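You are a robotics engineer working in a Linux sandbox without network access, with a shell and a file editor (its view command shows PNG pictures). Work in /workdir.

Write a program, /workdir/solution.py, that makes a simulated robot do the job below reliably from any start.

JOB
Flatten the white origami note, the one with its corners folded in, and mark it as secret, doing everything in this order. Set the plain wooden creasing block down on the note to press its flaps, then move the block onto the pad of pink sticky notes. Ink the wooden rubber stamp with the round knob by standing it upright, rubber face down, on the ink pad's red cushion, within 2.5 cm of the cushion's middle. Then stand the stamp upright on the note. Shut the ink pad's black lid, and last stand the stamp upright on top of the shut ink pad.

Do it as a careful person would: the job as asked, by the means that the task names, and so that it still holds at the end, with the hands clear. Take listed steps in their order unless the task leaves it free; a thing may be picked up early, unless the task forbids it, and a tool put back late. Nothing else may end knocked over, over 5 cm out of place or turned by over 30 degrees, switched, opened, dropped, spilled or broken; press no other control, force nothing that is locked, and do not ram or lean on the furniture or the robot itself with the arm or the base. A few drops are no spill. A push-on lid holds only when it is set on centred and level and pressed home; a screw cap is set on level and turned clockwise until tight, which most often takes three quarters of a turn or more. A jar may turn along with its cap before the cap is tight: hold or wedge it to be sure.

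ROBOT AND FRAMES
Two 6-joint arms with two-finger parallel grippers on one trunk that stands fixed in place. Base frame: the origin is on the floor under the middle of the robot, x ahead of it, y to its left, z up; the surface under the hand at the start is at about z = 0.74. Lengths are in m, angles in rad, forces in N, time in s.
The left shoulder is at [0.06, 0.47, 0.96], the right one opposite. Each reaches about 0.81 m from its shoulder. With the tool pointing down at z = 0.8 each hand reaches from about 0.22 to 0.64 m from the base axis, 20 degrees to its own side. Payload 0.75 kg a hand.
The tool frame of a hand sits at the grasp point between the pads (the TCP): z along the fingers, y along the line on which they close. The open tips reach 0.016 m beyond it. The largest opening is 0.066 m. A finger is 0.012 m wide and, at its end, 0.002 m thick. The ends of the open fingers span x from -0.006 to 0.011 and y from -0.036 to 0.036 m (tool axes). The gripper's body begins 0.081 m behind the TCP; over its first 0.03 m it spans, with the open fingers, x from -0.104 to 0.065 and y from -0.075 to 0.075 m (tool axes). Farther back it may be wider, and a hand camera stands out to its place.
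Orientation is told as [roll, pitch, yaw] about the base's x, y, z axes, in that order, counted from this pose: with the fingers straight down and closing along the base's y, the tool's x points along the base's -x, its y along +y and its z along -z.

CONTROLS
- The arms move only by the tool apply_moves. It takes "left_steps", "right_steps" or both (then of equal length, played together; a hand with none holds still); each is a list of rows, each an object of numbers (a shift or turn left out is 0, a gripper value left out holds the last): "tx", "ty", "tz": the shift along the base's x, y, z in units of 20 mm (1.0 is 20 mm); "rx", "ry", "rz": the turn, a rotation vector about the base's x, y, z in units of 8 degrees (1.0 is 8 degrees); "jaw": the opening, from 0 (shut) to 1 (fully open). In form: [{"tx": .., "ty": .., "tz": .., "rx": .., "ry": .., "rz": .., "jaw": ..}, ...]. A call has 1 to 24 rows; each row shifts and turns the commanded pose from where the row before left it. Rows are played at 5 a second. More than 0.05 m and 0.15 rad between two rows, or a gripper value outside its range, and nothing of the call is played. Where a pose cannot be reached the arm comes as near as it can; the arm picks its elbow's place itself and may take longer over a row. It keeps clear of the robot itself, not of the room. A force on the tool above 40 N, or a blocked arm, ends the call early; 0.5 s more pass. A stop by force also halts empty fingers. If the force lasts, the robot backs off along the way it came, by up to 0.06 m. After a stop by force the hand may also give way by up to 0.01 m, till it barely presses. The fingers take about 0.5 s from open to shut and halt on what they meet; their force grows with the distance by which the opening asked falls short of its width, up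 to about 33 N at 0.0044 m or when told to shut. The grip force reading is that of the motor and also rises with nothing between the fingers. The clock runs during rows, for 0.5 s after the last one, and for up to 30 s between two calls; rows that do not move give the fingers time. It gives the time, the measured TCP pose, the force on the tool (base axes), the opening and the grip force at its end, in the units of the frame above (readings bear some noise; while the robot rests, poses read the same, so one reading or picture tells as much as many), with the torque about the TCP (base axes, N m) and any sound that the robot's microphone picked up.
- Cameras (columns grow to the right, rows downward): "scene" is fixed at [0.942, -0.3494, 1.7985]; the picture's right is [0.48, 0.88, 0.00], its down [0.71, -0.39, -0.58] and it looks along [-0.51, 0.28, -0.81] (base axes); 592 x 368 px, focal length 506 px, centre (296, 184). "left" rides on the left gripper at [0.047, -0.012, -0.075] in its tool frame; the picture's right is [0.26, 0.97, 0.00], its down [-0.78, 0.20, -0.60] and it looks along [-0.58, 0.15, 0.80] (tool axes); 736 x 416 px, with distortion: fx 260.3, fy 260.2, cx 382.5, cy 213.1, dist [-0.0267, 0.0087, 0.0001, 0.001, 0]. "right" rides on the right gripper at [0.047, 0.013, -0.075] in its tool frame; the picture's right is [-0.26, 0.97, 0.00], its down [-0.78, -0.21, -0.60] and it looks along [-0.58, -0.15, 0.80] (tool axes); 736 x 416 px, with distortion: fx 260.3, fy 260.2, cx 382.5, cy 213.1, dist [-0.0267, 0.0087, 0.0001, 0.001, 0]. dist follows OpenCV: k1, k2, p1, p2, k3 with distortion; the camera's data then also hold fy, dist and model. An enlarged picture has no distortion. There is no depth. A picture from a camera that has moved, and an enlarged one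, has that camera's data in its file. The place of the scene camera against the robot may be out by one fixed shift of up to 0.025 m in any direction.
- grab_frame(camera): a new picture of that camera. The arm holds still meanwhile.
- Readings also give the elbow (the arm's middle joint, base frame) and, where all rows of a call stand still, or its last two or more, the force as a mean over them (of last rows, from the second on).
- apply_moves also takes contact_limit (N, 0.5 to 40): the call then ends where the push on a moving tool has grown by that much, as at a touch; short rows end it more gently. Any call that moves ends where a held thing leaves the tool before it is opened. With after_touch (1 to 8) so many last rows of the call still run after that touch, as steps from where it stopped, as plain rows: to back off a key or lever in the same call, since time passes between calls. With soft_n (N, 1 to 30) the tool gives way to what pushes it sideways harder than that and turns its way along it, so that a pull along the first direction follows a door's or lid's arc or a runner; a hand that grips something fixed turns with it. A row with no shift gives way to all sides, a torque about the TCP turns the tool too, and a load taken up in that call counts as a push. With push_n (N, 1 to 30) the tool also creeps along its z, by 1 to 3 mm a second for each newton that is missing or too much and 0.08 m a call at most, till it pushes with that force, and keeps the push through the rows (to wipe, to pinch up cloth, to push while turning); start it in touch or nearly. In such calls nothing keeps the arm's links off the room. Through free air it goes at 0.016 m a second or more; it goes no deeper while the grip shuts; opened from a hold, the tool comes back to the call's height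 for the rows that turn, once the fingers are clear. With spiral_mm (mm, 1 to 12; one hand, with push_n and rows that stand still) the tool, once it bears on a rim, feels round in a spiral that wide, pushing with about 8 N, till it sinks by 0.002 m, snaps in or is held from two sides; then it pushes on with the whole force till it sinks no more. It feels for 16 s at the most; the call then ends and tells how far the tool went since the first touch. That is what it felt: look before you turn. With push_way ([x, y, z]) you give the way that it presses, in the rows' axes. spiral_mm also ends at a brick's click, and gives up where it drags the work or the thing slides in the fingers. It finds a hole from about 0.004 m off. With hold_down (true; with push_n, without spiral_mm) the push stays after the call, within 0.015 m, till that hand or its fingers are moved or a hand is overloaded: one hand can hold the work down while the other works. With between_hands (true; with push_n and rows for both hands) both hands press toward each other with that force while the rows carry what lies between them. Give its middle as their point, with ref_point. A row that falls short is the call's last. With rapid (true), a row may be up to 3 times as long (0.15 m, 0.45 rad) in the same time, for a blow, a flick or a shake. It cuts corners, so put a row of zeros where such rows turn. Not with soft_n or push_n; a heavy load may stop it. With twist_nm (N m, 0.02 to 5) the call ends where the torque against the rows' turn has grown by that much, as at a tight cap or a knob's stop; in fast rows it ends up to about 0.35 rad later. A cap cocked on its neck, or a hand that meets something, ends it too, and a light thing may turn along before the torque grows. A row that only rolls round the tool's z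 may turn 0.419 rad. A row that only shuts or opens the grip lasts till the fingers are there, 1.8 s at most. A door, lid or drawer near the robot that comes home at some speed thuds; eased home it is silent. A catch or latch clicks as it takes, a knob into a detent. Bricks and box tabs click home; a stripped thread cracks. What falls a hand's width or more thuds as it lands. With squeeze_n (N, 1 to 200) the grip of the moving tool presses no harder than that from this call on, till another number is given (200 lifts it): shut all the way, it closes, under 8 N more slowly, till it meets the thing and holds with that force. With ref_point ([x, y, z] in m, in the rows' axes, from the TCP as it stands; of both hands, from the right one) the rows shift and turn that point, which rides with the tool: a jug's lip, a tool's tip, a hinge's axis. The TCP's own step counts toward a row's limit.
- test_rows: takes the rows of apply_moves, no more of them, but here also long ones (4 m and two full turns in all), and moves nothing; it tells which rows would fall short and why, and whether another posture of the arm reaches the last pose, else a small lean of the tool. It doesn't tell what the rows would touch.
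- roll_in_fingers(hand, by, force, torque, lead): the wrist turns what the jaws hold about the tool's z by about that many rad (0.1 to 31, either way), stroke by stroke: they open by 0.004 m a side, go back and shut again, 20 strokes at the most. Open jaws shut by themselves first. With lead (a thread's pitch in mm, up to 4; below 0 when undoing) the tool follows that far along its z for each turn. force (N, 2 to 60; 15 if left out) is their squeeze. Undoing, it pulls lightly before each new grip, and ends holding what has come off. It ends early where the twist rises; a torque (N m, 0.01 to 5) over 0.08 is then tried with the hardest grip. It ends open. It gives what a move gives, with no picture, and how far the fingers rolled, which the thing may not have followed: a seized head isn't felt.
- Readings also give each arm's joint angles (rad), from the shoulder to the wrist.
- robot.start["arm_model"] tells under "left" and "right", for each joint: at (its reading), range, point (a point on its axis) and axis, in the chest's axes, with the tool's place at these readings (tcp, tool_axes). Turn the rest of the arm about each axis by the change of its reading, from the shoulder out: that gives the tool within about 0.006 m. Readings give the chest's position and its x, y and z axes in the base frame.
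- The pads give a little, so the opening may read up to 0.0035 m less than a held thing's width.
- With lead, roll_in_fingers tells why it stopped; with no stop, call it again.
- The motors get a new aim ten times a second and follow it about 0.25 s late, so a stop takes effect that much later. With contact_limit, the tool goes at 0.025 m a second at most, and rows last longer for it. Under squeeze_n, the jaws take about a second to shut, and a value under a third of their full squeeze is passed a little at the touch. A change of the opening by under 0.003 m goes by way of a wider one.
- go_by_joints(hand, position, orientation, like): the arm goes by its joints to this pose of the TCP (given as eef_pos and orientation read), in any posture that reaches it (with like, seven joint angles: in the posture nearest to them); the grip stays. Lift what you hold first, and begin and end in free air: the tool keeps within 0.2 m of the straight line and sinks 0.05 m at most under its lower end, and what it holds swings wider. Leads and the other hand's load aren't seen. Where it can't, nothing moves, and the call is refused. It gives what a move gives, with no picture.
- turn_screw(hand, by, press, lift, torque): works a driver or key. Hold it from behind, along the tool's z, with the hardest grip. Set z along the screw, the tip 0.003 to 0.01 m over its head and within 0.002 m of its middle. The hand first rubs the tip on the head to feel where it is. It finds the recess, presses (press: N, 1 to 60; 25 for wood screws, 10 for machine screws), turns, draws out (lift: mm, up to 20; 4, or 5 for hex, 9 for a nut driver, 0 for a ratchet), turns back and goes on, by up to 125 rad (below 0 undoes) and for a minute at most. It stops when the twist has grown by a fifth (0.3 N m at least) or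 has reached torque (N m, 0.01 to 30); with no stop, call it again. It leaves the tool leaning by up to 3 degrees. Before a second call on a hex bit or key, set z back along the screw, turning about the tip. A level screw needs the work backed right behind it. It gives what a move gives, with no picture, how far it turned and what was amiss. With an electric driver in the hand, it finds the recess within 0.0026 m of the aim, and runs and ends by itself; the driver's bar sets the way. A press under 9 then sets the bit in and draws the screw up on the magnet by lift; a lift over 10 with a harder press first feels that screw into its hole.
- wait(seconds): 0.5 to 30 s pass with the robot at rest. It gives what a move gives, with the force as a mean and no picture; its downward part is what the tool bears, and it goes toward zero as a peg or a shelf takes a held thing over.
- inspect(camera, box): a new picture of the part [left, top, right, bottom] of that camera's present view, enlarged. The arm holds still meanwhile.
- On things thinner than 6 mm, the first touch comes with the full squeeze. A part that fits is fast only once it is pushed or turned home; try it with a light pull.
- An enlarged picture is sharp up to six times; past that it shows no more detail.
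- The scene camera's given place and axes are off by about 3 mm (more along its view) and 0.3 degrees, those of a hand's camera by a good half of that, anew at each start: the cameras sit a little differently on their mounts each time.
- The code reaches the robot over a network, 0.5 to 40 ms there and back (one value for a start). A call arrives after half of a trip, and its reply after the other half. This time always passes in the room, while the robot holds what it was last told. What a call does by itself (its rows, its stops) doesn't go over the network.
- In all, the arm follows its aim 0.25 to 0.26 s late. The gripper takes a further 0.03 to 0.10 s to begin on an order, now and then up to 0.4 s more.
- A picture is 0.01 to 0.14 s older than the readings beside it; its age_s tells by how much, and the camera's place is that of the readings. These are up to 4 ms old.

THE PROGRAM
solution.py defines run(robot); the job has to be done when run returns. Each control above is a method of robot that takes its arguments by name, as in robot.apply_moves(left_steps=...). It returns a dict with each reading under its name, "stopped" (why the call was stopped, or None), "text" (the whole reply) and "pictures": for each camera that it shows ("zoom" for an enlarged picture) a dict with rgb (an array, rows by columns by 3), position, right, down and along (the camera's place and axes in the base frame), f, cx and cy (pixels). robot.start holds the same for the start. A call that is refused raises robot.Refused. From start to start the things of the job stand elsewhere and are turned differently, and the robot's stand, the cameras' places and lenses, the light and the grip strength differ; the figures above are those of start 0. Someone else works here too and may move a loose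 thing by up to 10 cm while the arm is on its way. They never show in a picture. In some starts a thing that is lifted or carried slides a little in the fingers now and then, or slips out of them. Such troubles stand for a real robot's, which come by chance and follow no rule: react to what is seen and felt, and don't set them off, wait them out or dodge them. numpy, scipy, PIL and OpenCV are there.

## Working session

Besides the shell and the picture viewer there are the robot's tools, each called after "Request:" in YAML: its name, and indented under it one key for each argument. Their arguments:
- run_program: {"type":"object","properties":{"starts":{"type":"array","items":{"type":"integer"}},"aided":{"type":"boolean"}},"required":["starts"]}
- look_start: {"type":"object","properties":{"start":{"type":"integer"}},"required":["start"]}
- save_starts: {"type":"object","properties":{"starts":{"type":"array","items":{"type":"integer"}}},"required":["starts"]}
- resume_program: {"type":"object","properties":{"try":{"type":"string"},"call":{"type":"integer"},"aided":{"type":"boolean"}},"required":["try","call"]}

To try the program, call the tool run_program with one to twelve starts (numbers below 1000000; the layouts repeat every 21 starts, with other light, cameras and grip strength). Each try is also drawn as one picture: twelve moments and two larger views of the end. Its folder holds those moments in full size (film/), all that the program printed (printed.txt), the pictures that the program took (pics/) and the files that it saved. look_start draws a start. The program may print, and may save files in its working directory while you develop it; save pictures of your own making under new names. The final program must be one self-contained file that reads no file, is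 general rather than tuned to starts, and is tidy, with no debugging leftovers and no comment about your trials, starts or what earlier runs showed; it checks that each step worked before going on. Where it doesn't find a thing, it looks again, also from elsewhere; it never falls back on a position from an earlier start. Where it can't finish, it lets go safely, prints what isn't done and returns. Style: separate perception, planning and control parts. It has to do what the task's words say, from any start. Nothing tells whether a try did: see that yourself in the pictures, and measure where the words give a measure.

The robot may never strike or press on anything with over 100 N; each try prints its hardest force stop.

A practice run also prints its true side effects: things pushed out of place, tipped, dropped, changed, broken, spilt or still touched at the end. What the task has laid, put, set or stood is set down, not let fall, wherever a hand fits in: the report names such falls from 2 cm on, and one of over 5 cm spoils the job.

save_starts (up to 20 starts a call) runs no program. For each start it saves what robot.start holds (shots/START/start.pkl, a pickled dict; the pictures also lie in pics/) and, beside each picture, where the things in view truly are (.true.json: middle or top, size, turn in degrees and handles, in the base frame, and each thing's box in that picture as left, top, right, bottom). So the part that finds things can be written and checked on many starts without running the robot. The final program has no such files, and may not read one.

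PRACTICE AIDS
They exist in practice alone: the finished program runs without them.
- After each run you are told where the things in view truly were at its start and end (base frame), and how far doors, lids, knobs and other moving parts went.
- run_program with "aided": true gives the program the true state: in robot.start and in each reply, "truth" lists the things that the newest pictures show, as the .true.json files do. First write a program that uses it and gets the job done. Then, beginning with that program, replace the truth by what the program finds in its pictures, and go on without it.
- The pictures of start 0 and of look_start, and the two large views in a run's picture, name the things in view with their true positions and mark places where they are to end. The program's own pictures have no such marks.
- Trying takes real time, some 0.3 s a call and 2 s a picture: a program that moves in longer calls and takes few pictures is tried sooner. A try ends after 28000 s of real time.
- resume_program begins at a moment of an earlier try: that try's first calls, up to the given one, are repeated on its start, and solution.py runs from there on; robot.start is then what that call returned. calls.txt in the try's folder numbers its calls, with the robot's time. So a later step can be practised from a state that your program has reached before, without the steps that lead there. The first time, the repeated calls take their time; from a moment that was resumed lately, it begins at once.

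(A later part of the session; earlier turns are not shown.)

```bash
cd /workdir; sed -n 1,520p src/b_perception.py
```

```text
# ======================================================================================
# Perception
# ======================================================================================

SURE, CONVINCING = 0.75, 0.92  # scores of a sighting
EDGE_DIRECTIONS = 8
FINEST_SCALE = 1700  # pixels per metre at which outlines are fitted, at most
RESTING = (0.02, 0.02, 1e-4, 1e-4, 1e-4, 0.3)  # spread allowed to a pose: three shifts, three turns
NEAR_HAND = (0.01, 0.01, 0.002, 0.01, 0.01, 0.2)
LOOSE = (0.01, 0.01, 0.01, 0.15, 0.15, 0.15)


class View:
    """A picture without distortion, with its camera's pose (x right, y down, z along the view)."""

    def __init__(self, rgb, focal, centre, pose, robot_parts):
        self.rgb, self.focal, self.centre, self.pose, self.robot_parts = rgb, focal, centre, pose, robot_parts
        self.size = np.array(rgb.shape[1::-1])
        self._reduced = {}

    @classmethod
    def from_picture(cls, picture, robot_parts):
        rgb = np.ascontiguousarray(picture["rgb"], dtype=np.uint8)
        focal, (cx, cy) = picture["f"], (picture["cx"] - 0.5, picture["cy"] - 0.5)
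        if picture.get("dist") is not None:
            lens = np.array([[focal, 0, cx], [0, picture.get("fy", focal), cy], [0, 0, 1]])
            ideal = np.array([[focal, 0, cx], [0, focal, cy], [0, 0, 1]])
            rgb = cv2.undistort(rgb, lens, np.array(picture["dist"], float), None, ideal)
        pose = shift(*picture["position"])
        axes = np.array([picture["right"], picture["down"], picture["along"]]).T
        pose[:3, :3] = Rotation.from_matrix(axes).as_matrix()
        return cls(rgb, focal, np.array([cx, cy]), pose, robot_parts)

    @property
    def eye(self):
        return self.pose[:3, 3]

    def local(self, points):
        return (points - self.eye) @ self.pose[:3, :3]

    def project(self, points):
        local = self.local(points)
        return local[..., :2] / np.maximum(local[..., 2:], 0.005) * self.focal + self.centre

    def frames(self, points, border=3):
        """Whether each point falls within the picture."""
        pixels = self.project(points)
        return ((pixels > border) & (pixels < self.size - 1 - border)).all(-1) & (self.local(points)[..., Z] > 0.02)

    def shows(self, points, solids):
        """Whether each point is in the picture and hidden neither by the robot nor by the solids."""
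        shown = self.frames(points)
        if len(points):
            rays = (points - self.eye) / norm(points - self.eye, axis=1, keepdims=True)
            for solid in self.robot_parts + solids:
                offset = solid.middle - self.eye
                if offset @ offset - max((rays @ offset).max(), 0) ** 2 < solid.radius ** 2:
                    shown &= ~solid.hides(self.eye, points)
        return shown

    def on_level(self, pixel, height):
        ray = self.pose[:3, :3] @ np.append((pixel - self.centre) / self.focal, 1)
        return self.eye + ray * (height - self.eye[Z]) / min(ray[Z], -0.02)

    def scale(self, point):
        """Pixels per metre at a point."""
        return self.focal / max(self.local(point)[Z], 0.08)

    def suited_to(self, point):
        """This view, reduced if it shows the point in more detail than is of use."""
        factor = int(np.ceil(self.scale(point) / FINEST_SCALE))
        if factor == 1:
            return self
        if factor not in self._reduced:
            width, height = self.size // factor
            rgb = cv2.resize(self.rgb[:height * factor, :width * factor].astype(np.float32), (width, height),
                             interpolation=cv2.INTER_AREA)
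            self._reduced[factor] = View(rgb, self.focal / factor, (self.centre + 0.5) / factor - 0.5, None, None)
        view = self._reduced[factor]
        view.pose, view.robot_parts = self.pose, self.robot_parts
        return view

    @cached_property
    def smooth(self):
        return cv2.GaussianBlur(self.rgb.astype(np.float32), (0, 0), 0.8)

    @cached_property
    def colours(self):
        """For each colour, how well each pixel fits it (0 to 1). Hue is used as glare leaves it unchanged."""
        red, green, blue = cv2.split(self.smooth)
        hue = (green - blue) / (np.maximum(red - np.minimum(green, blue), 0) + 4)
        depth = (red - np.minimum(green, blue)) / (red + 8)
        on_desk = (depth > 0.4) & (red > 40) & (hue > 0.15) & (hue < 0.4)
        desk_hue = float(np.clip(np.median(hue[on_desk]), 0.22, 0.35)) if on_desk.mean() > 0.05 else 0.29
        lit = ramp(red, 10, 25)
        return {
            "wood": ramp(hue, desk_hue + 0.02, desk_hue + 0.17) * ramp(hue, 0.82, 0.7) * ramp(depth, 0.05, 0.2) * lit,
            "pink": ramp(hue, 0.2, 0) * ramp(depth, 0.07, 0.15) * ramp(depth, 0.58, 0.45) * ramp(red, 30, 60),
            "red": ramp(hue, 0.18, 0.07) * ramp(depth, 0.3, 0.5) * lit,
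            "white": ramp(depth, 0.25, 0.03) * ramp(green, 70, 140),
            "black": ramp(red - blue, 24, 7) * ramp(green, 110, 50),
            "desk": ramp(abs(hue - desk_hue), 0.16, 0.1) * ramp(depth, 0.1, 0.2) * lit,
        }

    @cached_property
    def edges(self):
        """Strength of the colour edge across each of several directions."""
        shade = np.log(self.smooth + 12)
        dx, dy = cv2.Sobel(shade, -1, 1, 0, scale=0.125), cv2.Sobel(shade, -1, 0, 1, scale=0.125)
        angles = np.arange(EDGE_DIRECTIONS, dtype=np.float32) * np.float32(np.pi / EDGE_DIRECTIONS)
        across = np.array([norm(np.cos(a) * dx + np.sin(a) * dy, axis=2) for a in angles])
        strength = np.maximum(across - np.roll(across, EDGE_DIRECTIONS // 2, 0) - 0.01, 0)
        return strength / (strength + 0.06)

    def colour_at(self, colour, pixels):
        pixels = np.ascontiguousarray(pixels, np.float32)
        return cv2.remap(self.colours[colour], pixels, None, cv2.INTER_LINEAR, borderMode=cv2.BORDER_REPLICATE)

    def edge_at(self, normals, pixels):
        """Edge strength across each normal, at the row of pixels that belongs to it."""
        direction = np.round(np.arctan2(normals[:, Y], normals[:, X]) / np.pi * EDGE_DIRECTIONS) % EDGE_DIRECTIONS
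        pixels = np.clip(pixels, 0, self.size - 1).astype(np.float32)
        pixels[..., Y] += direction[:, None] * self.size[Y]
        return cv2.remap(self.edges.reshape(-1, self.size[X]), pixels, None, cv2.INTER_LINEAR)


@dataclass
class Sighting:
    pose: np.ndarray
    support: float  # share of the outline in view that lies on edges
    fill: float  # how well the colour inside the outline fits
    shown: float  # share of the outline that is in view

    @property
    def score(self):
        return self.support * ramp(self.fill, 0.1, 0.4) * ramp(self.shown, 0.15, 0.4) + 0.1 * self.fill * self.shown

    @property
    def sure(self):
        return self.score > SURE


@dataclass
class Matches:
    """Outline points (in the shape's frame) with the edges found for them."""
    points: np.ndarray
    normals: np.ndarray
    targets: np.ndarray
    weights: np.ndarray
    fill: float
    shown: float

    def misses(self, view, pose):
        return ((self.targets - view.project(carry(pose, self.points))) * self.normals).sum(1)

    def support(self, view, pose):
        if len(self.points) < 8:
            return 0.0
        return float(np.mean(ramp(abs(self.misses(view, pose)), 2.2, 1.2) * self.weights))


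def outline(view, shape, pose, count=90):
    """For each layer of a shape: its colour, points of its outline, and their outward normals in the picture."""
    eye = carry(inv(pose), view.eye)
    rims = []
    for _, solids in shape:
        rims.append([])
        for solid in solids:
            pixels = view.project(carry(pose, solid.corners))
            order = cv2.convexHull(pixels.astype(np.float32), returnPoints=False)[:, 0]
            order = np.append(order, order[0])
            sides = np.diff(pixels[order], axis=0)
            lengths = norm(sides, axis=1) + 1e-9
            normals = sides[:, ::-1] * [1, -1] / lengths[:, None]
            corners = solid.corners[order]
            walk = np.append(0, np.cumsum(np.minimum(norm(np.diff(corners, axis=0), axis=1),
                                                     lengths / view.scale(carry(pose, solid.middle)))))
            rims[-1].append((corners, walk, normals, (normals * pixels[order[:-1]]).sum(1)))
    spacing = sum(rim[1][-1] for layer in rims for rim in layer) / count
    layers = []
    for (colour, solids), layer in zip(shape, rims):
        found = []
        for corners, walk, normals, _ in layer:
            marks = np.arange(spacing / 2, walk[-1], spacing)
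            points = np.column_stack([np.interp(marks, walk, column) for column in corners.T])
            outward = normals[np.searchsorted(walk, marks) - 1]
            beside = view.project(carry(pose, points)) + 1.5 * outward
            free = np.all([(beside @ other.T - offsets).max(1) > 0 for _, _, other, offsets in layer], axis=0)
            found.append(np.hstack([points, outward])[free])
        found = np.vstack(found)
        for other in (solid for _, others in shape if others is not solids for solid in others):
            found = found[~other.hides(eye, found[:, :3])]
        if len(found):
            layers.append((colour, found[:, :3], found[:, 3:]))
    return layers


def match_edges(view, shape, pose, solids, reach, count=120):
    """Seek, within so many pixels across the outline, the edge at which the shape's colour ends."""
    offsets = np.arange(-reach - 3, reach + 3.1, 0.5)
    rows, fills, total = [np.zeros((0, 8))], [np.zeros(1)], 1
    for colour, points, normals in outline(view, shape, pose, count):
        total += len(points)
        shown = view.shows(carry(pose, points), solids)
        if not shown.any():
            continue
        points, normals = points[shown], normals[shown]
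        lines = view.project(carry(pose, points))[:, None] + normals[:, None] * offsets[:, None]
        means = cv2.blur(view.colour_at(colour, lines), (5, 1))
        inside, outside, lines = means[:, 2:-10], means[:, 10:-2], lines[:, 6:-6]
        evidence = inside - outside + view.edge_at(normals, lines)
        best = np.arange(len(points)), np.argmax(evidence - 0.25 * (offsets[6:-6] / reach) ** 2, axis=1)
        rows.append(np.column_stack([points, normals, lines[best], ramp(evidence[best], 0.2, 0.5)]))
        fills.append(inside[:, inside.shape[1] // 2 - 1])
    rows = np.vstack(rows)
    return Matches(rows[:, :3], rows[:, 3:5], rows[:, 5:7], rows[:, 7], float(np.concatenate(fills).mean()),
                   len(rows) / total)


def refine(view, shape, pose, solids, spread, anchor=None, reaches=(7, 5, 4, 3, 3), count=120):
    """Pull a shape's outline on to the picture's edges. The pose may change by `spread` in the anchor's frame."""
    anchor = shift(*pose[:3, 3]) if anchor is None else anchor
    from_anchor, step = inv(anchor) @ pose, np.zeros(6)
    stiffness = np.diag(4 / np.square(spread))
    for reach in reaches:
        matches = match_edges(view, shape, pose, solids, reach, count)
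        if len(matches.points) < 8:
            return Sighting(pose, 0, 0, matches.shown)
        for _ in range(2):
            points = carry(pose, matches.points)
            local = view.local(points)
            along = -(matches.normals * local[:, :2]).sum(1) / local[:, Z]
            pull = np.column_stack([matches.normals, along]) * view.focal / local[:, 2:]
            pull = pull @ view.pose[:3, :3].T @ anchor[:3, :3]
            slopes = np.hstack([pull, np.cross(carry(inv(anchor), points) - step[:3], pull)])
            misses = matches.misses(view, pose)
            weighted = slopes.T * matches.weights / (1 + (3 * misses / reach) ** 2)
            step += np.linalg.solve(weighted @ slopes + stiffness, weighted @ misses - stiffness @ step)
            pose = anchor @ twist(step) @ from_anchor
    matches = match_edges(view, shape, pose, solids, 4, count)
    return Sighting(pose, matches.support(view, pose), matches.fill, matches.shown)


def outline_evidence(view, colour, pixels, normals, probe):
    """How well an outline fits, for each column of pixels at which its points may lie."""
    across = (normals[:, None] * probe).astype(np.float32)
    inside, outside = view.colour_at(colour, pixels - across), view.colour_at(colour, pixels + across)
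    return (inside - outside + view.edge_at(normals, pixels) * (0.4 + 0.4 * inside)).sum(0)


def slide_outline(view, shape, pose, radius, stride, count=60):
    """Slide an outline over the picture by up to so many pixels; gives the best score and its shift."""
    steps = np.arange(-(radius // stride), radius // stride + 1) * stride
    shifts = np.array(np.meshgrid(steps, steps), np.float32).reshape(2, -1).T
    scores, total = np.zeros(len(shifts)), 1
    for colour, points, normals in outline(view, shape, pose, count):
        pixels = view.project(carry(pose, points)).astype(np.float32)[:, None] + shifts
        scores += outline_evidence(view, colour, pixels, normals, stride + 0.5)
        total += len(points)
    return scores.max() / total, shifts[scores.argmax()]


def best_resting_fit(view, guesses, solids, radius, spread, keep=3):
    """The best fit near any of the guesses, each a shape and a pose that may be off by `radius` on its level."""
    view = view.suited_to(guesses[0][1][:3, 3])
    ranked = []
    for shape, pose in guesses:
        origin = pose[:3, 3]
        span = radius * view.scale(origin)
        score, pixels = slide_outline(view, shape, pose, span, max(1.5, span / 16))
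        moved = view.on_level(view.project(origin) + pixels, origin[Z]) - origin
        ranked.append((score, shape, shift(*moved) @ pose))
    ranked.sort(key=lambda entry: -entry[0])
    return max((refine(view, shape, pose, solids, spread) for _, shape, pose in ranked[:keep]),
               key=lambda sighting: sighting.score)


def track(view, world, name, spread=RESTING, pose=None):
    """Look for a thing close to where it is thought to be."""
    pose = world.poses[name] if pose is None else pose
    shape, solids = world.shape(name), world.solids(without=(name, NOTE))
    unmoved = refine(view.suited_to(pose[:3, 3]), shape, pose, solids, spread)
    if unmoved.score > CONVINCING:
        return unmoved
    guesses = [(shape, spun(pose, angle * DEG)) for angle in (0, -10, 10, -20, 20)]
    return max(unmoved, best_resting_fit(view, guesses, solids, 0.02, spread, keep=2), key=lambda s: s.score)


def resting_poses(name, toppled):
    """The ways in which a thing lies on a level surface at the origin."""
    if not toppled:
        return [np.eye(4)]
    if name == STAMP:
        tips = [turn(X, 89 * DEG), turn(Y, 110 * DEG)]
    else:
        tips = [turn(X, -90 * DEG), turn(X, 67 * DEG), turn(X, np.pi)]
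    poses = []
    for tip in tips:
        corners = np.vstack([solid.corners for solid in solids_of(SHAPES[name], tip)])
        x, y, _ = (corners.min(0) + corners.max(0)) / 2
        poses.append(shift(-x, -y, -corners[:, Z].min()) @ tip)
    return poses


def work_grid(spacing, height):
    xs, ys = (np.arange(low, high, spacing) for low, high in WORK_AREA)
    return np.stack(np.broadcast_arrays(xs[:, None], ys, height), axis=-1)


# For each thing: telling colour, width of its patch, how far the patch may lie from the origin, step of turn.
SEARCH = {NOTE: ("white", 0.09, 0.07, 6), PAD: ("red", 0.04, 0.07, 12), STICKY: ("pink", 0.05, 0.04, 12),
          STAMP: ("wood", 0.03, 0.035, 15), BLOCK: ("wood", 0.03, 0.035, 12)}
SYMMETRY = {STICKY: 90, STAMP: 180}
FARTHEST_MOVE = 0.17  # from where a thing was last seen


def colour_patches(view, world, name, count=6):
    """Places in the work area where the view shows a patch of a thing's colour."""
    colour, width, radius, _ = SEARCH[name]
    spacing = 0.004
    grid = work_grid(spacing, DESK_Z + 0.012)
    pixels, framed = view.project(grid), view.frames(grid)
    if name in world.poses:
        framed &= norm(grid - world.poses[name][:3, 3], axis=2) < FARTHEST_MOVE + radius
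    if name in (PAD, STICKY) and NOTE in world.poses:
        framed &= NOTE_SHEET.distance(carry(inv(world.poses[NOTE]), grid) * [1, 1, 0]) > 0.001
    tint, blur = view.colour_at(colour, pixels) * framed, width / spacing / 3
    heat = cv2.GaussianBlur(tint, (0, 0), blur)
    if colour == "wood":
        wide = cv2.getStructuringElement(cv2.MORPH_ELLIPSE, (int(0.075 / spacing) | 1,) * 2)
        heat -= cv2.morphologyEx(heat, cv2.MORPH_OPEN, wide)
    places = []
    while len(places) < count and heat.max() > 0.15:
        place = grid[np.unravel_index(heat.argmax(), heat.shape)]
        heat[norm(grid - place, axis=2) < 1.3 * radius] = 0
        places.append(shift(*place))
    return places


def search_at(view, world, name, place, spread=RESTING, toppled=False):
    """Look for a thing, turned any way, around a place."""
    _, _, radius, step = SEARCH[name]
    angles = np.arange(0, 360 if toppled else SYMMETRY.get(name, 360), step) * DEG
    level = world.support(place[:3, 3])[1] if name in (STAMP, BLOCK) else DESK_Z
    guesses = [(world.shape(name), shift(*place[:2, 3], level) @ turn(Z, angle) @ rest)
               for angle in angles for rest in resting_poses(name, toppled)]
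    found = best_resting_fit(view, guesses, world.solids(without=(name, NOTE)), radius, spread)
    return track(view, world, name, spread, found.pose) if 0.4 < found.score < CONVINCING else found


def search(view, world, name, spread=RESTING, toppled=False):
    """Sightings of a thing anywhere in the work area, the likeliest first."""
    found = []
    for place in colour_patches(view, world, name):
        found.append(search_at(view, world, name, place, spread, toppled))
        if found[-1].score > 0.97 and name not in (STAMP, BLOCK):
            break
    return sorted(found, key=lambda sighting: -sighting.score)


def find_in_hand(view, world, name, tool, grasp):
    """Look for a held thing; `grasp` is the tool's pose in the thing's frame as last known."""
    view = view.suited_to(carry(tool, [0, 0, 0.02]))
    shape, ranked = world.shape(name), []
    swings = np.arange(-90, 91, 7.5) if name == STAMP else np.arange(-30, 31, 7.5)
    for swing, roll, slide in product(swings, (0,) if name == STAMP else (-12, 0, 12), (0, 0.005, 0.01)):
        pose = tool @ shift(0, 0, slide) @ turn(Y, swing * DEG) @ turn(X, roll * DEG) @ inv(grasp)
        matches = match_edges(view, shape, pose, [], 5, 70)
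        ranked.append((matches.weights.sum() * matches.fill / 70 - 0.001 * abs(swing), pose))
    ranked.sort(key=lambda entry: -entry[0])
    spread = (0.006, 0.0015, 0.006, 0.05 if name == STAMP else 0.2, 0.3, 0.1)
    guesses = [tool @ inv(grasp)] + [pose for _, pose in ranked[:4]]
    return max((refine(view, shape, pose, [], spread, tool, (9, 7, 5, 4, 3, 3)) for pose in guesses),
               key=lambda sighting: sighting.score)


def pot_evidence(view, feet):
    """For each foot point, how clearly the view shows the rim and the sides of a pencil pot standing there."""
    toward = np.arctan2(*(view.eye - feet)[:, 1::-1].T)[:, None]
    rim, front = np.linspace(0, 2 * np.pi, 20, endpoint=False), np.linspace(-1.1, 1.1, 5)
    side = np.arccos(np.minimum(POT_RADIUS / norm((view.eye - feet)[:, :2], axis=1), 1))[:, None]
    angles = toward + np.hstack([np.tile(np.r_[rim, front], (len(feet), 1)), side * np.repeat([-1, 1], 4)])
    heights = POT_HEIGHT * np.r_[np.ones(20), np.zeros(5), np.tile([0.2, 0.4, 0.6, 0.8], 2)]
    around = np.stack([np.cos(angles), np.sin(angles), np.zeros_like(angles)], axis=-1)
    points = feet[:, None] + (POT_RADIUS - 0.001) * around + heights[:, None] * [0, 0, 1]
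    tangents = np.cross([0, 0, 1], around)
    tangents[:, 25:] = 0, 0, 1
    pixels = view.project(points).reshape(-1, 2)
    normals = (view.project(points + 0.001 * tangents).reshape(-1, 2) - pixels)[:, ::-1] * [1, -1]
    direction = np.round(np.arctan2(normals[:, Y], normals[:, X]) / np.pi * EDGE_DIRECTIONS).astype(int)
    slack = 2 * int(0.002 * view.scale(feet.mean(0))) + 3
    edges = np.array([cv2.GaussianBlur(cv2.dilate(layer, np.ones((slack, slack))), (3, 3), 0) for layer in view.edges])
    edges -= 0.5 * np.roll(edges, EDGE_DIRECTIONS // 2, 0)
    column, row = np.clip(np.round(pixels), 0, view.size - 1).astype(int).T
    strength = np.minimum(edges[direction % EDGE_DIRECTIONS, row, column], 0.35).reshape(angles.shape) / 0.35
    shown = view.shows(feet + [0, 0, POT_HEIGHT], []) * view.frames(points).mean(1)
    return (strength * view.frames(points)).mean(1) * (shown > 0), shown


def find_pencil_pot(views, world):
    """Solids for the one tall obstacle on the desk, the pot and the pencils that lean out of it."""
    feet = work_grid(0.005, DESK_Z).reshape(-1, 3)
    for pose in world.poses.values():
        feet = feet[norm(feet[:, :2] - pose[:2, 3], axis=1) > 0.045]
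    strength, shown = np.sum([pot_evidence(view, feet) for view in views], axis=0)
    scores = (strength + 0.2) / (shown + 1)
    if scores.max() < 0.3:
        return []
    foot = feet[scores.argmax()]
    across = np.arange(-0.064, 0.065, 0.004)
    cells = np.array(list(product(across, across, np.arange(POT_HEIGHT, PENCIL_HEIGHT + 0.001, 0.008))))
    cells = foot + cells[norm(cells[:, :2], axis=1) < POT_RADIUS + 0.45 * (cells[:, Z] - POT_HEIGHT)]
    return [lathe(((POT_RADIUS, 0), (POT_RADIUS, POT_HEIGHT)), 12).moved(shift(*foot)), Convex(cells)]


@dataclass
class Shot:
    """A picture as it was taken: the camera's name, its pose by the readings, and both arms' state."""
    camera: str
    view: View
    read_pose: np.ndarray
    postures: dict
    openings: dict


class Calibration:
    """The zero errors of the arms' joints and the error in the scene camera's pose."""
    JOINT_SPREAD = np.array([2, 1, 1.5, 4, 4, 4]) * DEG
    SCENE_SPREAD = np.array([0.015, 0.015, 0.015, 0.005, 0.005, 0.005])
    PLAY = np.array([0.0015, 0.0015, 0.0015, 0.004, 0.004, 0.004])

    def __init__(self, chains):
        self.chains = chains
        self.offsets = {side: np.zeros(6) for side in chains}
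        self.scene_error = np.zeros(6)
        self.doubt = 0.025

    def correction(self, side, posture):
        """Takes a pose on a hand from where it is read to where it is."""
        true, read = self.chains[side].tool([posture + self.offsets[side], posture])
        return true @ inv(read)

    def camera_pose(self, shot):
        if shot.camera == "scene":
            return shot.read_pose @ twist(self.scene_error)
        return self.correction(shot.camera, shot.postures[shot.camera]) @ shot.read_pose

    def view(self, shot):
        """The shot's view, with the camera and the robot where they truly are."""
        shot.view.pose = self.camera_pose(shot)
        shot.view.robot_parts = []
        for side, chain in self.chains.items():
            solids = chain.solids(shot.postures[side] + self.offsets[side], shot.openings[side])
            own = side == shot.camera
            shot.view.robot_parts += [solid.grown(0.002 if own else self.doubt) for solid in solids]
        return shot.view

    def fit(self, shots, world):
        """Adjust the errors and the things' poses till all pictures agree; gives each arm's agreement."""
        for side in self.chains:
            own = [shot for shot in shots if shot.camera == side]
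            rated = []
            for offsets in [self._offsets_from(shot, world) for shot in own]:
                self.offsets[side] = offsets
                rated.append((np.mean([self._agreement(shot, world) for shot in own]), offsets))
            self.offsets[side] = max(rated, key=lambda entry: entry[0])[1]
        for reach in (12, 8, 5, 3):
            self._adjust(shots, world, reach)
        self.doubt = 0.008
        return {side: np.mean([self._agreement(shot, world) for shot in shots if shot.camera == side])
                for side in self.chains}

    @staticmethod
    def _layout(view, world):
        """All things before a camera, as one shape in the base frame."""
        return [(colour, [solid.moved(pose) for solid in solids]) for name, pose in world.poses.items()
                if view.frames(pose[:3, 3], border=-150) for colour, solids in world.shape(name)]

    def _agreement(self, shot, world):
        view = self.view(shot)
        layout = self._layout(view, world)
        if not layout:
            return 0.0
        found = refine(view, layout, np.eye(4), [], self.PLAY * 2, view.pose, (8, 5, 3), 300)
        return found.support * ramp(found.fill, 0.1, 0.4)

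    def _offsets_from(self, shot, world):
        """Joint errors that make one hand picture agree with the layout."""
        side, posture = shot.camera, shot.postures[shot.camera]
        self.offsets[side] = np.zeros(6)
        view, tool = self.view(shot), self.chains[side].tool(posture)
        layout = self._layout(view, world)
        if not layout:
            return np.zeros(6)
        wrist = tool @ shift(0, 0, -self.chains[side].hand)
        swing, roll = np.arange(-12, 12.1, 1) * DEG, np.arange(-16, 16.1, 1) * DEG
        poses = (wrist @ turn(Z, roll[:, None, None]) @ turn(X, swing[:, None]) @ turn(Y, swing) @ inv(wrist))
        poses = poses.reshape(-1, 4, 4)
        scores = np.zeros(len(poses))
        for colour, points, normals in outline(view, layout, np.eye(4), 160):
            scores += outline_evidence(view, colour, view.project(spread_over(poses, points)).swapaxes(0, 1), normals, 4)
        guesses = []
        for _ in range(4):
            guesses.append(poses[scores.argmax()])
            scores[abs(poses - guesses[-1])[:, :3, :3].max((1, 2)) < 3.5 * DEG] = -np.inf
        found = max((refine(view, layout, pose, [], LOOSE, tool, (14, 11, 8, 6, 4, 3), 300) for pose in guesses),
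                    key=lambda sighting: sighting.support * sighting.shown * sighting.fill)
        offsets = self.chains[side].solve(inv(found.pose) @ tool) - posture
        return np.clip(offsets, -4 * self.JOINT_SPREAD, 4 * self.JOINT_SPREAD)

    def _adjust(self, shots, world, reach):
        """One round of a joint least-squares fit to the edges within so many pixels of the outlines."""
        sides, poses = list(self.chains), dict(world.poses)
        matched = []
        for shot in shots:
            view, seen = self.view(shot), {}
            for name, pose in poses.items():
                if view.frames(pose[:3, 3], border=-150):
```

```bash
cd /workdir; sed -n 520,640p src/b_perception.py; cat src/c_planning.py
```

```text
                if view.frames(pose[:3, 3], border=-150):
                    matches = match_edges(view, world.shape(name), pose, world.solids(without=(name, NOTE)), reach, 60)
                    if matches.fill > 0.2 and matches.weights.sum() > 0.5 * len(matches.weights) + 3:
                        seen[name] = matches
            matched.append(seen)

        def misses(values):
            errors = values[3 * len(poses):].reshape(-1, 6)
            for (name, pose), (x, y, yaw) in zip(poses.items(), values.reshape(-1, 3)):
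                world.poses[name] = shift(x, y, 0) @ pose @ turn(Z, yaw)
            self.scene_error, self.offsets = errors[0].copy(), dict(zip(sides, errors[1:3].copy()))
            rows = [errors[0] / self.SCENE_SPREAD, errors[1:3] / self.JOINT_SPREAD, errors[3:] / self.PLAY]
            for shot, seen, play in zip(shots, matched, errors[3:]):
                shot.view.pose = self.camera_pose(shot) @ twist(play * (shot.camera != "scene"))
                for name, matches in seen.items():
                    pixels = matches.misses(shot.view, world.poses[name])
                    rows.append(matches.weights * np.arcsinh(4 * pixels / reach) * reach / 8)
            return np.concatenate([row.ravel() for row in rows])

        start = np.concatenate([np.zeros(3 * len(poses)), self.scene_error, *self.offsets.values(),
                                np.zeros(6 * len(shots))])
        misses(least_squares(misses, start, x_scale=0.01, max_nfev=3).x)


ZOOM_FIELD = {NOTE: 0.32, PAD: 0.2, STICKY: 0.14, STAMP: 0.14, BLOCK: 0.14}
STATES = {PAD: ("lid_angle", np.arange(0, 181, 10) * DEG), NOTE: ("note_colour", ("white", "red"))}


class Eyes:
    """Keeps the world in step with what the cameras show."""

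    def __init__(self, rig, world):
        self.shoot, self.calibration, self.world = rig.shoot, rig.calibration, world

    def view(self, camera):
        return self.calibration.view(self.shoot(camera))

    def zoom(self, shot, name, pose):
        """An enlarged picture of a thing's place in a shot."""
        view, middle = self.calibration.view(shot), carry(pose, [0, 0, 0.025])
        height = np.clip(view.scale(middle) * ZOOM_FIELD[name], view.size[Y] / 6, view.size[Y])
        half = view.size * height / view.size[Y] / 2
        centre = np.clip(view.project(middle), half, view.size - half)
        return self.shoot(shot.camera, np.append(centre - half, centre + half))

    def confirm(self, view, name, spread=RESTING):
        """Whether the view shows a thing about where it should be; if so, its pose is brought up to date."""
        if name not in self.world.poses:
            return False
        sighting = track(view, self.world, name, spread)
        if sighting.sure:
            self.world.poses[name] = sighting.pose
        return sighting.sure

    def seek(self, shot, name):
        """Search a shot for a thing and check the likely places enlarged. Gives the enlargement that shows it."""
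        view, best, proof = self.calibration.view(shot), Sighting(None, 0, 0, 0), None
        lies = (False, True) if name in (BLOCK, STAMP) else (False,)
        for candidate in search(view, self.world, name)[:4]:
            if best.score < CONVINCING and candidate.score > 0.25:
                closer = self.zoom(shot, name, candidate.pose)
                for toppled in lies:
                    found = search_at(self.calibration.view(closer), self.world, name, candidate.pose, toppled=toppled)
                    if found.score - 0.05 * toppled > best.score:
                        best, proof = found, closer
                    if best.score > 1:
                        break
        if not best.sure:
            return None
        self.world.poses[name] = best.pose
        return proof

    def locate(self, name, side=None):
        """Find a thing, first by a hand's camera if one is near. False if no camera shows it from where it stands."""
        near = self.shoot(side) if side else None
        if near and self.confirm(self.calibration.view(near), name, NEAR_HAND):
            return True
        scene = self.shoot("scene")
        known = self.world.poses.get(name)
        found = (known is not None and self.confirm(self.calibration.view(self.zoom(scene, name, known)), name)
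                 or self.seek(scene, name) or near and self.seek(near, name))
        if found and near:
            self.confirm(self.calibration.view(near), name, NEAR_HAND)
        return bool(found)

    def review(self, without=()):
        """Find again whatever the scene camera no longer shows at its place."""
        view = self.view("scene")
        for name, pose in list(self.world.poses.items()):
            if name not in without:
                seen = refine(view, self.world.shape(name), pose, self.world.solids(without=(name, NOTE)), RESTING)
                if seen.shown > 0.4 and (not seen.sure or gap(seen.pose, pose) > 0.008):
                    self.locate(name)

    def in_hand(self, side, name, tool, grasp):
        """The tool's pose in the frame of the thing that it holds."""
        sighting = find_in_hand(self.view(side), self.world, name, tool, grasp)
        return inv(sighting.pose) @ tool if sighting.sure else grasp

    def read_state(self, name, side):
        """Bring the lid's angle or the note's colour up to date; False if it cannot be seen."""
        state, values = STATES[name]
        pose, solids = self.world.poses[name], self.world.solids(without=(name, NOTE))
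        views = [self.view(side), self.calibration.view(self.zoom(self.shoot("scene"), name, pose))]
        scores = np.array([[refine(view.suited_to(pose[:3, 3]), replace(self.world, **{state: value}).shape(name),
                                   pose, solids, RESTING, reaches=(14, 10, 7, 5, 3)).score for view in views]
                           for value in values])
        best = scores.sum(1).argmax()
        if scores[best].max() > SURE:
            setattr(self.world, state, values[best])
        return scores[best].max() > SURE

    def bare_desk(self, spots):
        """For each spot, the share of its surroundings that the scene camera shows as bare desk."""
        view = self.view("scene")
        around = spots[:, None] + [(x, y, 0) for x, y in product(np.linspace(-0.05, 0.05, 7), repeat=2)]
        return (view.colour_at("desk", view.project(around)) * view.frames(around)).mean(1)


# ======================================================================================
# Planning
# ======================================================================================

BARRED = 100.0  # cost of what cannot be done
AMPLE = 0.04  # clearance beyond which nothing is gained
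CARRY_HEIGHT = 0.04  # of a carried thing's underside over the desk
TRAVEL_HEIGHT = 0.12  # of an empty hand's grasp point over the desk
TIP_GAP = 0.007  # between the fingertips and the surface under a grasped block
APPROACH_OPENING = {BLOCK: 0.05, STAMP: 0.056}
HEADINGS = np.arange(0, 360, 15)


@lru_cache(maxsize=None)
def hand_points(opening_mm):
    return np.vstack([solid.skin(0.012) for solid in fingers(opening_mm)]
                     + [solid.skin(0.022) for solid in HAND_BODY + [HAND_CAMERA]])


@lru_cache(maxsize=None)
def thing_points(name):
    return np.vstack([solid.skin(0.012) for solid in solids_of(SHAPES[name], np.eye(4))])


def clearance(points, solids):
    """For each row of points, the least distance to any of the solids."""
    least = np.full(points.shape[:-1], AMPLE)
    lowest, highest = points.min((0, 1)), points.max((0, 1))
    for solid in solids:
        low, high = solid.corners.min(0) - AMPLE, solid.corners.max(0) + AMPLE
        if (low < highest).all() and (high > lowest).all():
            near = ((points > low) & (points < high)).all(-1)
            least[near] = np.minimum(least[near], solid.distance(points[near]))
    return least.min(-1)


def crowding(room):
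    return 8 * ramp(room, 0.03, 0.002) ** 3 + BARRED * ramp(room, 0.002, 0)


def strain(arm, tools):
    """Cost of holding each tool pose; it grows toward full stretch, the joints' ends and a straight wrist."""
    postures = arm.chain.solve(tools) - arm.offsets
    stretch = norm(arm.chain.wrist(tools), axis=-1) / (arm.chain.upper + arm.chain.fore)
    room = np.minimum(postures - arm.chain.limits[:, 0], arm.chain.limits[:, 1] - postures).min(-1)
    forearm_roll, bend, wrist_roll = np.moveaxis(abs(postures[..., 3:]), -1, 0)
    return (2 * ramp(stretch, 0.88, 0.99) ** 2 + 3 * ramp(room, 0.2, 0.02) ** 2 + 4 * ramp(bend, 0.6, 0.2) ** 2
            + 0.2 * forearm_roll ** 2 + 0.06 * wrist_roll ** 2
            + BARRED * ((stretch > 0.99) | (room < 0.02) | (bend < 0.2) | (forearm_roll > 2.3)))


def attitudes(headings, tilts, leans=(0,)):
    """Tool orientations by heading, tilt about the closing line and lean of that line, in degrees."""
    heading, tilt, sideways = (grid.ravel() * DEG for grid in np.meshgrid(headings, tilts, leans))
    return turn(Z, heading) @ turn(X, sideways) @ turn(Y, -tilt) @ TOOL_DOWN, tilt, sideways


def underside(name, pose):
    return carry(pose, thing_points(name))[:, Z].min()


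def footprint(pose):
    """Level frame under the block's middle, with x along the block, whichever face it lies on."""
    level = turn(Z, np.arctan2(pose[Y, X], pose[X, X]))
    points = carry(inv(level) @ pose, thing_points(BLOCK))
    x, y, _ = (points.min(0) + points.max(0)) / 2
    return level @ shift(x, y, points[:, Z].min())


def grasps_of(name, pose):
    """Tool poses in a thing's frame by which it can be held, and their costs."""
    if name == STAMP:
        lying = lean(pose) > 45 * DEG
        turns, tilt, sideways = attitudes(HEADINGS, range(-90 if lying else 0, 91 if lying else 61, 10), (-12, 0, 12))
        grasps = shift(0, 0, KNOB_HEIGHT) @ turns @ shift(-0.003, 0, -0.005 if lying else 0.002)
        return grasps, tilt ** 2 + 10 * sideways ** 2
    turns, tilt, sideways = attitudes((0, 180), range(-30, 51, 10), (-20, -10, 0, 10, 20))
    turns = turns @ shift(0, 0, -TIP_REACH / 2)
    tips = np.vstack([finger.corners for finger in fingers(round(APPROACH_OPENING[BLOCK] * 1000))])
    turns[:, Z, 3] += TIP_GAP - spread_over(turns, tips)[..., Z].min(1)
    offsets = (-0.02, 0, 0.02)
    return (np.vstack([inv(pose) @ footprint(pose) @ shift(along, 0, 0) @ turns for along in offsets]),
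            np.concatenate([1.5 * tilt ** 2 + 14 * abs(sideways) + 80 * abs(along) for along in offsets]))


def goals_at(world, name, places, place_costs, misfit=0.0):
    """Resting poses of a thing at each place and heading; `misfit` is the cost of lying across a place's x."""
    rest = inv(footprint(world.poses[name])) @ world.poses[name] if name == BLOCK else np.eye(4)
    rest = max(resting_poses(name, False) + resting_poses(name, True), key=lambda pose: pose[Z, :3] @ rest[Z, :3])
    poses = np.array(places)[:, None] @ turn(Z, HEADINGS * DEG) @ rest
    costs = np.array(place_costs)[:, None] + misfit * np.sin(HEADINGS * DEG) ** 2
    return poses.reshape(-1, 4, 4), costs.ravel()


def goals_on(world, name, target):
    """Poses in which a thing may be left on a target, and their costs."""
    if target == NOTE and name == BLOCK:
        spots, misfit = [(0, 0.004, 0)], 16.0  # where the tips of the flaps meet
    elif target == NOTE:
        spots, misfit = [(0, 0.004, 0), (-0.02, 0.006, 1.5), (0.02, 0.006, 1.5), (0, -0.018, 1.5)], 0.0
    elif target == PAD and world.lid_angle > 0:
        spots, misfit = [(0, -0.004, 0), (-0.013, -0.004, 2), (0.013, -0.004, 2), (0, -0.011, 1.5)], 1.0
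    else:
        spots, misfit = [(0, 0, 0), (-0.012, 0, 2), (0.012, 0, 2), (0, -0.01, 2), (0, 0.01, 2)], 0.3 * (target == PAD)
    base = world.poses[target]
    top = world.support(base[:3, 3])[1] - base[Z, 3]
    poses, costs = goals_at(world, name, [base @ shift(x, y, top) for x, y, _ in spots], np.array(spots)[:, 2], misfit)
    return poses, costs + (snag_risk(inv(base) @ poses) if (name, target) == (STAMP, NOTE) else 0)


def snag_risk(poses):
    """Cost of the stamp's poses on the note: a flap that its foot barely covers may spring up over it."""
    foot = spread_over(poses, thing_points(STAMP))
    overlaps = [np.minimum(side * foot[..., X] - FLAP_TIP, foot[..., Y]).max(1) for side in (-1, 1)]
    return 3 * ramp(np.abs(overlaps), 0.012, 0.004).sum(0)


def hover_over(name, pose, grasp):
    """The tool's pose while it holds a thing at carrying height over a resting pose."""
    return shift(0, 0, max(0.025, DESK_Z + CARRY_HEIGHT - underside(name, pose))) @ pose @ grasp


def at_height(tool, height):
    """A tool pose raised, if need be, to a height over the desk."""
    return shift(0, 0, max(0, DESK_Z + height - tool[Z, 3])) @ tool


@dataclass
class Transfer:
    """One pick and place. `stopover` is where the thing is left if one grasp cannot take it to the target."""
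    side: str
    grasp: np.ndarray
    cost: float
    stopover: np.ndarray = None


class Planner:
    """Chooses arms, grasps, goals and routes. Of an arm it reads chain, offsets, posture, tool and opening."""

    def __init__(self, world, arms):
        self.world, self.arms = world, arms

    def hold_costs(self, side, name, poses, grasps):
        """Cost of coming down on a thing and holding it, for each of its poses (all on one level) and each grasp."""
        tools = (poses[:, None] @ grasps).reshape(-1, 4, 4)
        keys = (tools.reshape(-1, 16) @ np.sqrt(np.arange(2, 18))).round(7)
        _, first, back = np.unique(keys, return_index=True, return_inverse=True)
        tools, floor = tools[first], underside(name, poses[0])
        solids = [solid for solid in self.world.solids(without=(name, NOTE)) if solid.corners[:, Z].max() > floor + 0.003]
        hand = hand_points(round(APPROACH_OPENING[name] * 1000))
        costs = strain(self.arms[side], tools)
        in_reach = np.flatnonzero(costs < BARRED)
        for start in range(0, len(in_reach), 300):
            chosen = in_reach[start:start + 300]
            points = spread_over(tools[chosen], hand)
            room = np.minimum(clearance(points, solids), clearance(points + [0, 0, 0.035], solids))
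            room = np.minimum(room, points[:, hand[:, Z] < -0.05, Z].min(1) - DESK_Z)
            costs[chosen] += crowding(room) + BARRED * (points[..., Z].min(1) < floor - 0.002)
        return costs[back].reshape(len(poses), len(grasps))

    def leave_costs(self, side, name, goals, grasps):
        """Cost of leaving a thing at each goal from each grasp."""
        poses, costs = goals
        lifted = spread_over(poses, thing_points(name)) + [0, 0, 0.025]
        costs = costs + crowding(clearance(lifted, self.world.solids(without=(name, NOTE))))
        return self.hold_costs(side, name, poses, grasps) + costs[:, None]

    def stopovers(self, name, bare_desk, count=10):
        """Goals on free parts of the desk that both arms reach well."""
        spots = work_grid(0.02, DESK_Z).reshape(-1, 3)
        room = np.min([solid.distance(spots + [0, 0, height]) for solid in self.world.solids(without=(name,))
                       for height in (0, 0.07)], axis=0)
        farthest = np.max([norm((spots - arm.chain.shoulder)[:, :2], axis=1) for arm in self.arms.values()], axis=0)
        costs = (4 * ramp(room, 0.09, 0.05) ** 2 + BARRED * (room < 0.05) + 3 * (1 - bare_desk(spots))
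                 + 2 * norm(spots - self.world.poses[name][:3, 3], axis=1))
        ranks, chosen = costs + 3 * ramp(farthest, 0.55, 0.75), []
        for _ in range(count):
            chosen.append(ranks.argmin())
            ranks[norm(spots - spots[chosen[-1]], axis=1) < 0.05] = np.inf
        return goals_at(self.world, name, [shift(*spot) for spot in spots[chosen]], costs[chosen])

    def transfer(self, name, target, bare_desk, stopover_cost):
        """The next pick and place that brings a thing to a target."""
        pose = self.world.poses[name]
        grasps, grasp_costs = grasps_of(name, pose)
        goals = goals_on(self.world, name, target)
        take = {side: self.hold_costs(side, name, pose[None], grasps)[0] + grasp_costs for side in self.arms}
        leave = {side: self.leave_costs(side, name, goals, grasps).min(0) for side in self.arms}
        plans = [Transfer(side, grasps[costs.argmin()], costs.min())
                 for side in self.arms for costs in [take[side] + leave[side]]]
        if min(plan.cost for plan in plans) > stopover_cost + 2:
            stops = self.stopovers(name, bare_desk)
            at_stop = {side: self.leave_costs(side, name, stops, grasps) for side in self.arms}
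            onward = np.min([(at_stop[side] + grasp_costs + leave[side]).min(1) for side in self.arms], axis=0)
            for side in self.arms:
                costs = take[side] + at_stop[side] + (onward - stops[1])[:, None] + stopover_cost
                stop, grasp = np.unravel_index(costs.argmin(), costs.shape)
                plans.append(Transfer(side, grasps[grasp], costs.min(), stops[0][stop]))
        best = min(plans, key=lambda plan: plan.cost)
        if best.cost >= BARRED:
            raise Setback(f"no hand can take the {name} to the {target}")
        return best

    def goal(self, side, name, grasp, goals):
        """The best of the goals for a thing that is already held; None if none is within reach."""
        costs = self.leave_costs(side, name, goals, grasp[None])[:, 0]
        costs += [1.5 * norm(turn_between(self.world.poses[name], pose)) ** 0.5 for pose in goals[0]]
        return goals[0][costs.argmin()] if costs.min() < BARRED else None

    def route(self, side, end, load=None):
        """Postures that take a hand, and the thing named by `load`, to a pose: up, across or around, and down."""
        arm, start = self.arms[side], self.arms[side].tool
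        solids = self.world.solids(without=(load, NOTE))
        for other in self.arms.values():
            solids += other.chain.solids(other.posture, other.opening) if other is not arm else []
        points = hand_points(round(arm.opening * 1000))
        if load:
            points = np.vstack([points, carry(inv(start) @ self.world.poses[load], thing_points(load))])
        lowest = min(start[Z, 3], end[Z, 3]) - DESK_Z
        if not load and gap(start, end) > 0.04:
            lowest = max(lowest, TRAVEL_HEIGHT)
        detours = [np.zeros(3)] + [radius * turn(Z, angle)[:3, X] for radius in (0.06, 0.12)
                                   for angle in np.arange(8) * np.pi / 4]
        options = sorted((((30 if load else 6) * rise + 8 * norm(detour), rise, detour)
                          for rise in (0, 0.02, 0.04, 0.07, 0.11, 0.16, 0.21) for detour in detours),
                         key=lambda option: option[0])
        best_cost, best = np.inf, None
        for cost, rise, detour in options:
            if cost >= best_cost - 0.3:
                break
            tools = self._path(arm, start, end, lowest + rise, detour)
            swept, postures, strains = spread_over(tools, points), arm.chain.solve(tools), strain(arm, tools)
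            risks = crowding(np.minimum(clearance(swept, solids), swept[..., Z].min(1) - DESK_Z) - 0.006)
            leeway = ramp(np.minimum(*(norm(swept - ends, axis=2).max(1) for ends in swept[[0, -1]])), 0.06, 0.03)
            cost += (np.max(risks - leeway * risks[[0, -1]].max()).clip(0) + strains.max() - strains[[0, -1]].max()
                     + BARRED * (abs(np.diff(postures, axis=0)).max() > 0.8))
            if cost < best_cost:
                best_cost, best = cost, postures
        if best_cost >= BARRED:
            raise Setback(f"the {side} hand has no clear way")
        return best

    @staticmethod
    def _path(arm, start, end, height, detour):
        """Tool poses along a path; across, the tool turns as it does when the joints turn evenly."""
        up, over = at_height(start, height), at_height(end, height)
        share = np.linspace(0, 1, 21)[:, None]
        across = arm.chain.tool(np.linspace(arm.chain.solve(up), arm.chain.solve(over), len(share)))
        across[:, :3, 3] = (1 - share) * up[:3, 3] + share * over[:3, 3] + np.sin(np.pi * share) * detour
        return np.vstack([np.linspace(start, up, 5)[:-1], across, np.linspace(over, end, 5)[1:]])

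    def lid_stroke(self):
        """The arm, and the poses of its shut fingers, that push the lid from behind along its arc till it is shut."""
        pad, opened = self.world.poses[PAD], self.world.lid_angle
        lid, others = [LID.moved(pad @ lid_pose(opened))], self.world.solids(without=(PAD, NOTE))
        outward = (pad @ lid_pose(opened))[:3, Z]
        turns, tilts, _ = attitudes(HEADINGS, range(0, 51, 10))
        best = BARRED, None, None
        for (side, arm), along, run_up in product(self.arms.items(), (0, -0.03, 0.03), (0.022, 0.035, 0.05, 0.065)):
            arc = (pad @ lid_pose(np.linspace(opened, 0, 9)) @ shift(along, -0.022, LID_TOP))[:, :3, 3]
            tips = np.vstack([arc[0] + run_up * outward, arc])
            for attitude, tilt in zip(turns, tilts):
                tools = np.tile(attitude, (len(tips), 1, 1))
                tools[:, :3, 3] = tips - TIP_REACH * attitude[:3, Z] + [0, 0, 0.006 * np.sin(tilt)]
                hooking = max(attitude[:3, Z] @ pad[:3, Y], 0)
                cost = (strain(arm, tools).max() + tilt ** 2 + 6 * hooking ** 2 + 40 * abs(along) + 10 * run_up
                        + 0.5 * (attitude[:3, Y] @ pad[:3, Y]) ** 2)
                if cost < best[0]:
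                    points = spread_over(tools, hand_points(0))
                    cost += (crowding(clearance(points, others).min()) + crowding(2 * clearance(points[:1], lid)[0])
                             + BARRED * (points[..., Z].min() < DESK_Z + 0.005))
                    best = min(best, (cost, side, tools), key=lambda option: option[0])
        if best[1] is None:
            raise Setback("no hand can get behind the lid")
        return best[1:]

    def above_shoulder_line(self, side, heading, distance, height, facing=None, tilt=0.0):
        """A tool pose at a heading and distance from an arm's shoulder, its camera facing outward or a point."""
        x, y, _ = self.arms[side].chain.shoulder
        place = shift(x, y, DESK_Z + height) @ turn(Z, heading) @ shift(distance, 0, 0)
        if facing is not None:
            ahead, left, _ = carry(inv(place), facing)
            place = place @ turn(Z, np.clip(np.arctan2(left, ahead), -2, 2))
        return place @ turn(Y, -tilt) @ TOOL_DOWN

    def parking(self, side, eye):
        """A pose on the arm's own side in which it hides least of the desk from the scene camera."""
        arm, spots = self.arms[side], work_grid(0.03, DESK_Z).reshape(-1, 3)
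        weights = np.exp(-(norm(spots - spots.mean(0), axis=1) / 0.3) ** 2)

        def hidden(tool):
            solids = arm.chain.solids(arm.chain.solve(tool), FULL_OPENING)
            return weights @ np.any([solid.grown(0.02).hides(eye, spots) for solid in solids], axis=0)

        outward = np.sign(arm.chain.shoulder[Y])
        tools = [self.above_shoulder_line(side, outward * angle * DEG, 0.29, 0.26) for angle in (-10, 5, 20, 35)]
        return tools[np.argmin([hidden(tool) + 1.5 * rank for rank, tool in enumerate(tools)])]

    def lookouts(self, side, point):
        """Poses, above everything on the desk, from which a hand's camera sees a point from different sides."""
        x, y, _ = point - self.arms[side].chain.shoulder
        heading, inward = np.arctan2(y, x), -np.sign(self.arms[side].chain.shoulder[Y])
        return [self.above_shoulder_line(side, heading + inward * aside * DEG, distance, 0.23, point, tilt * DEG)
                for aside, distance, tilt in ((-25, 0.5, 0), (20, 0.46, -10), (0, 0.36, 0))]
```

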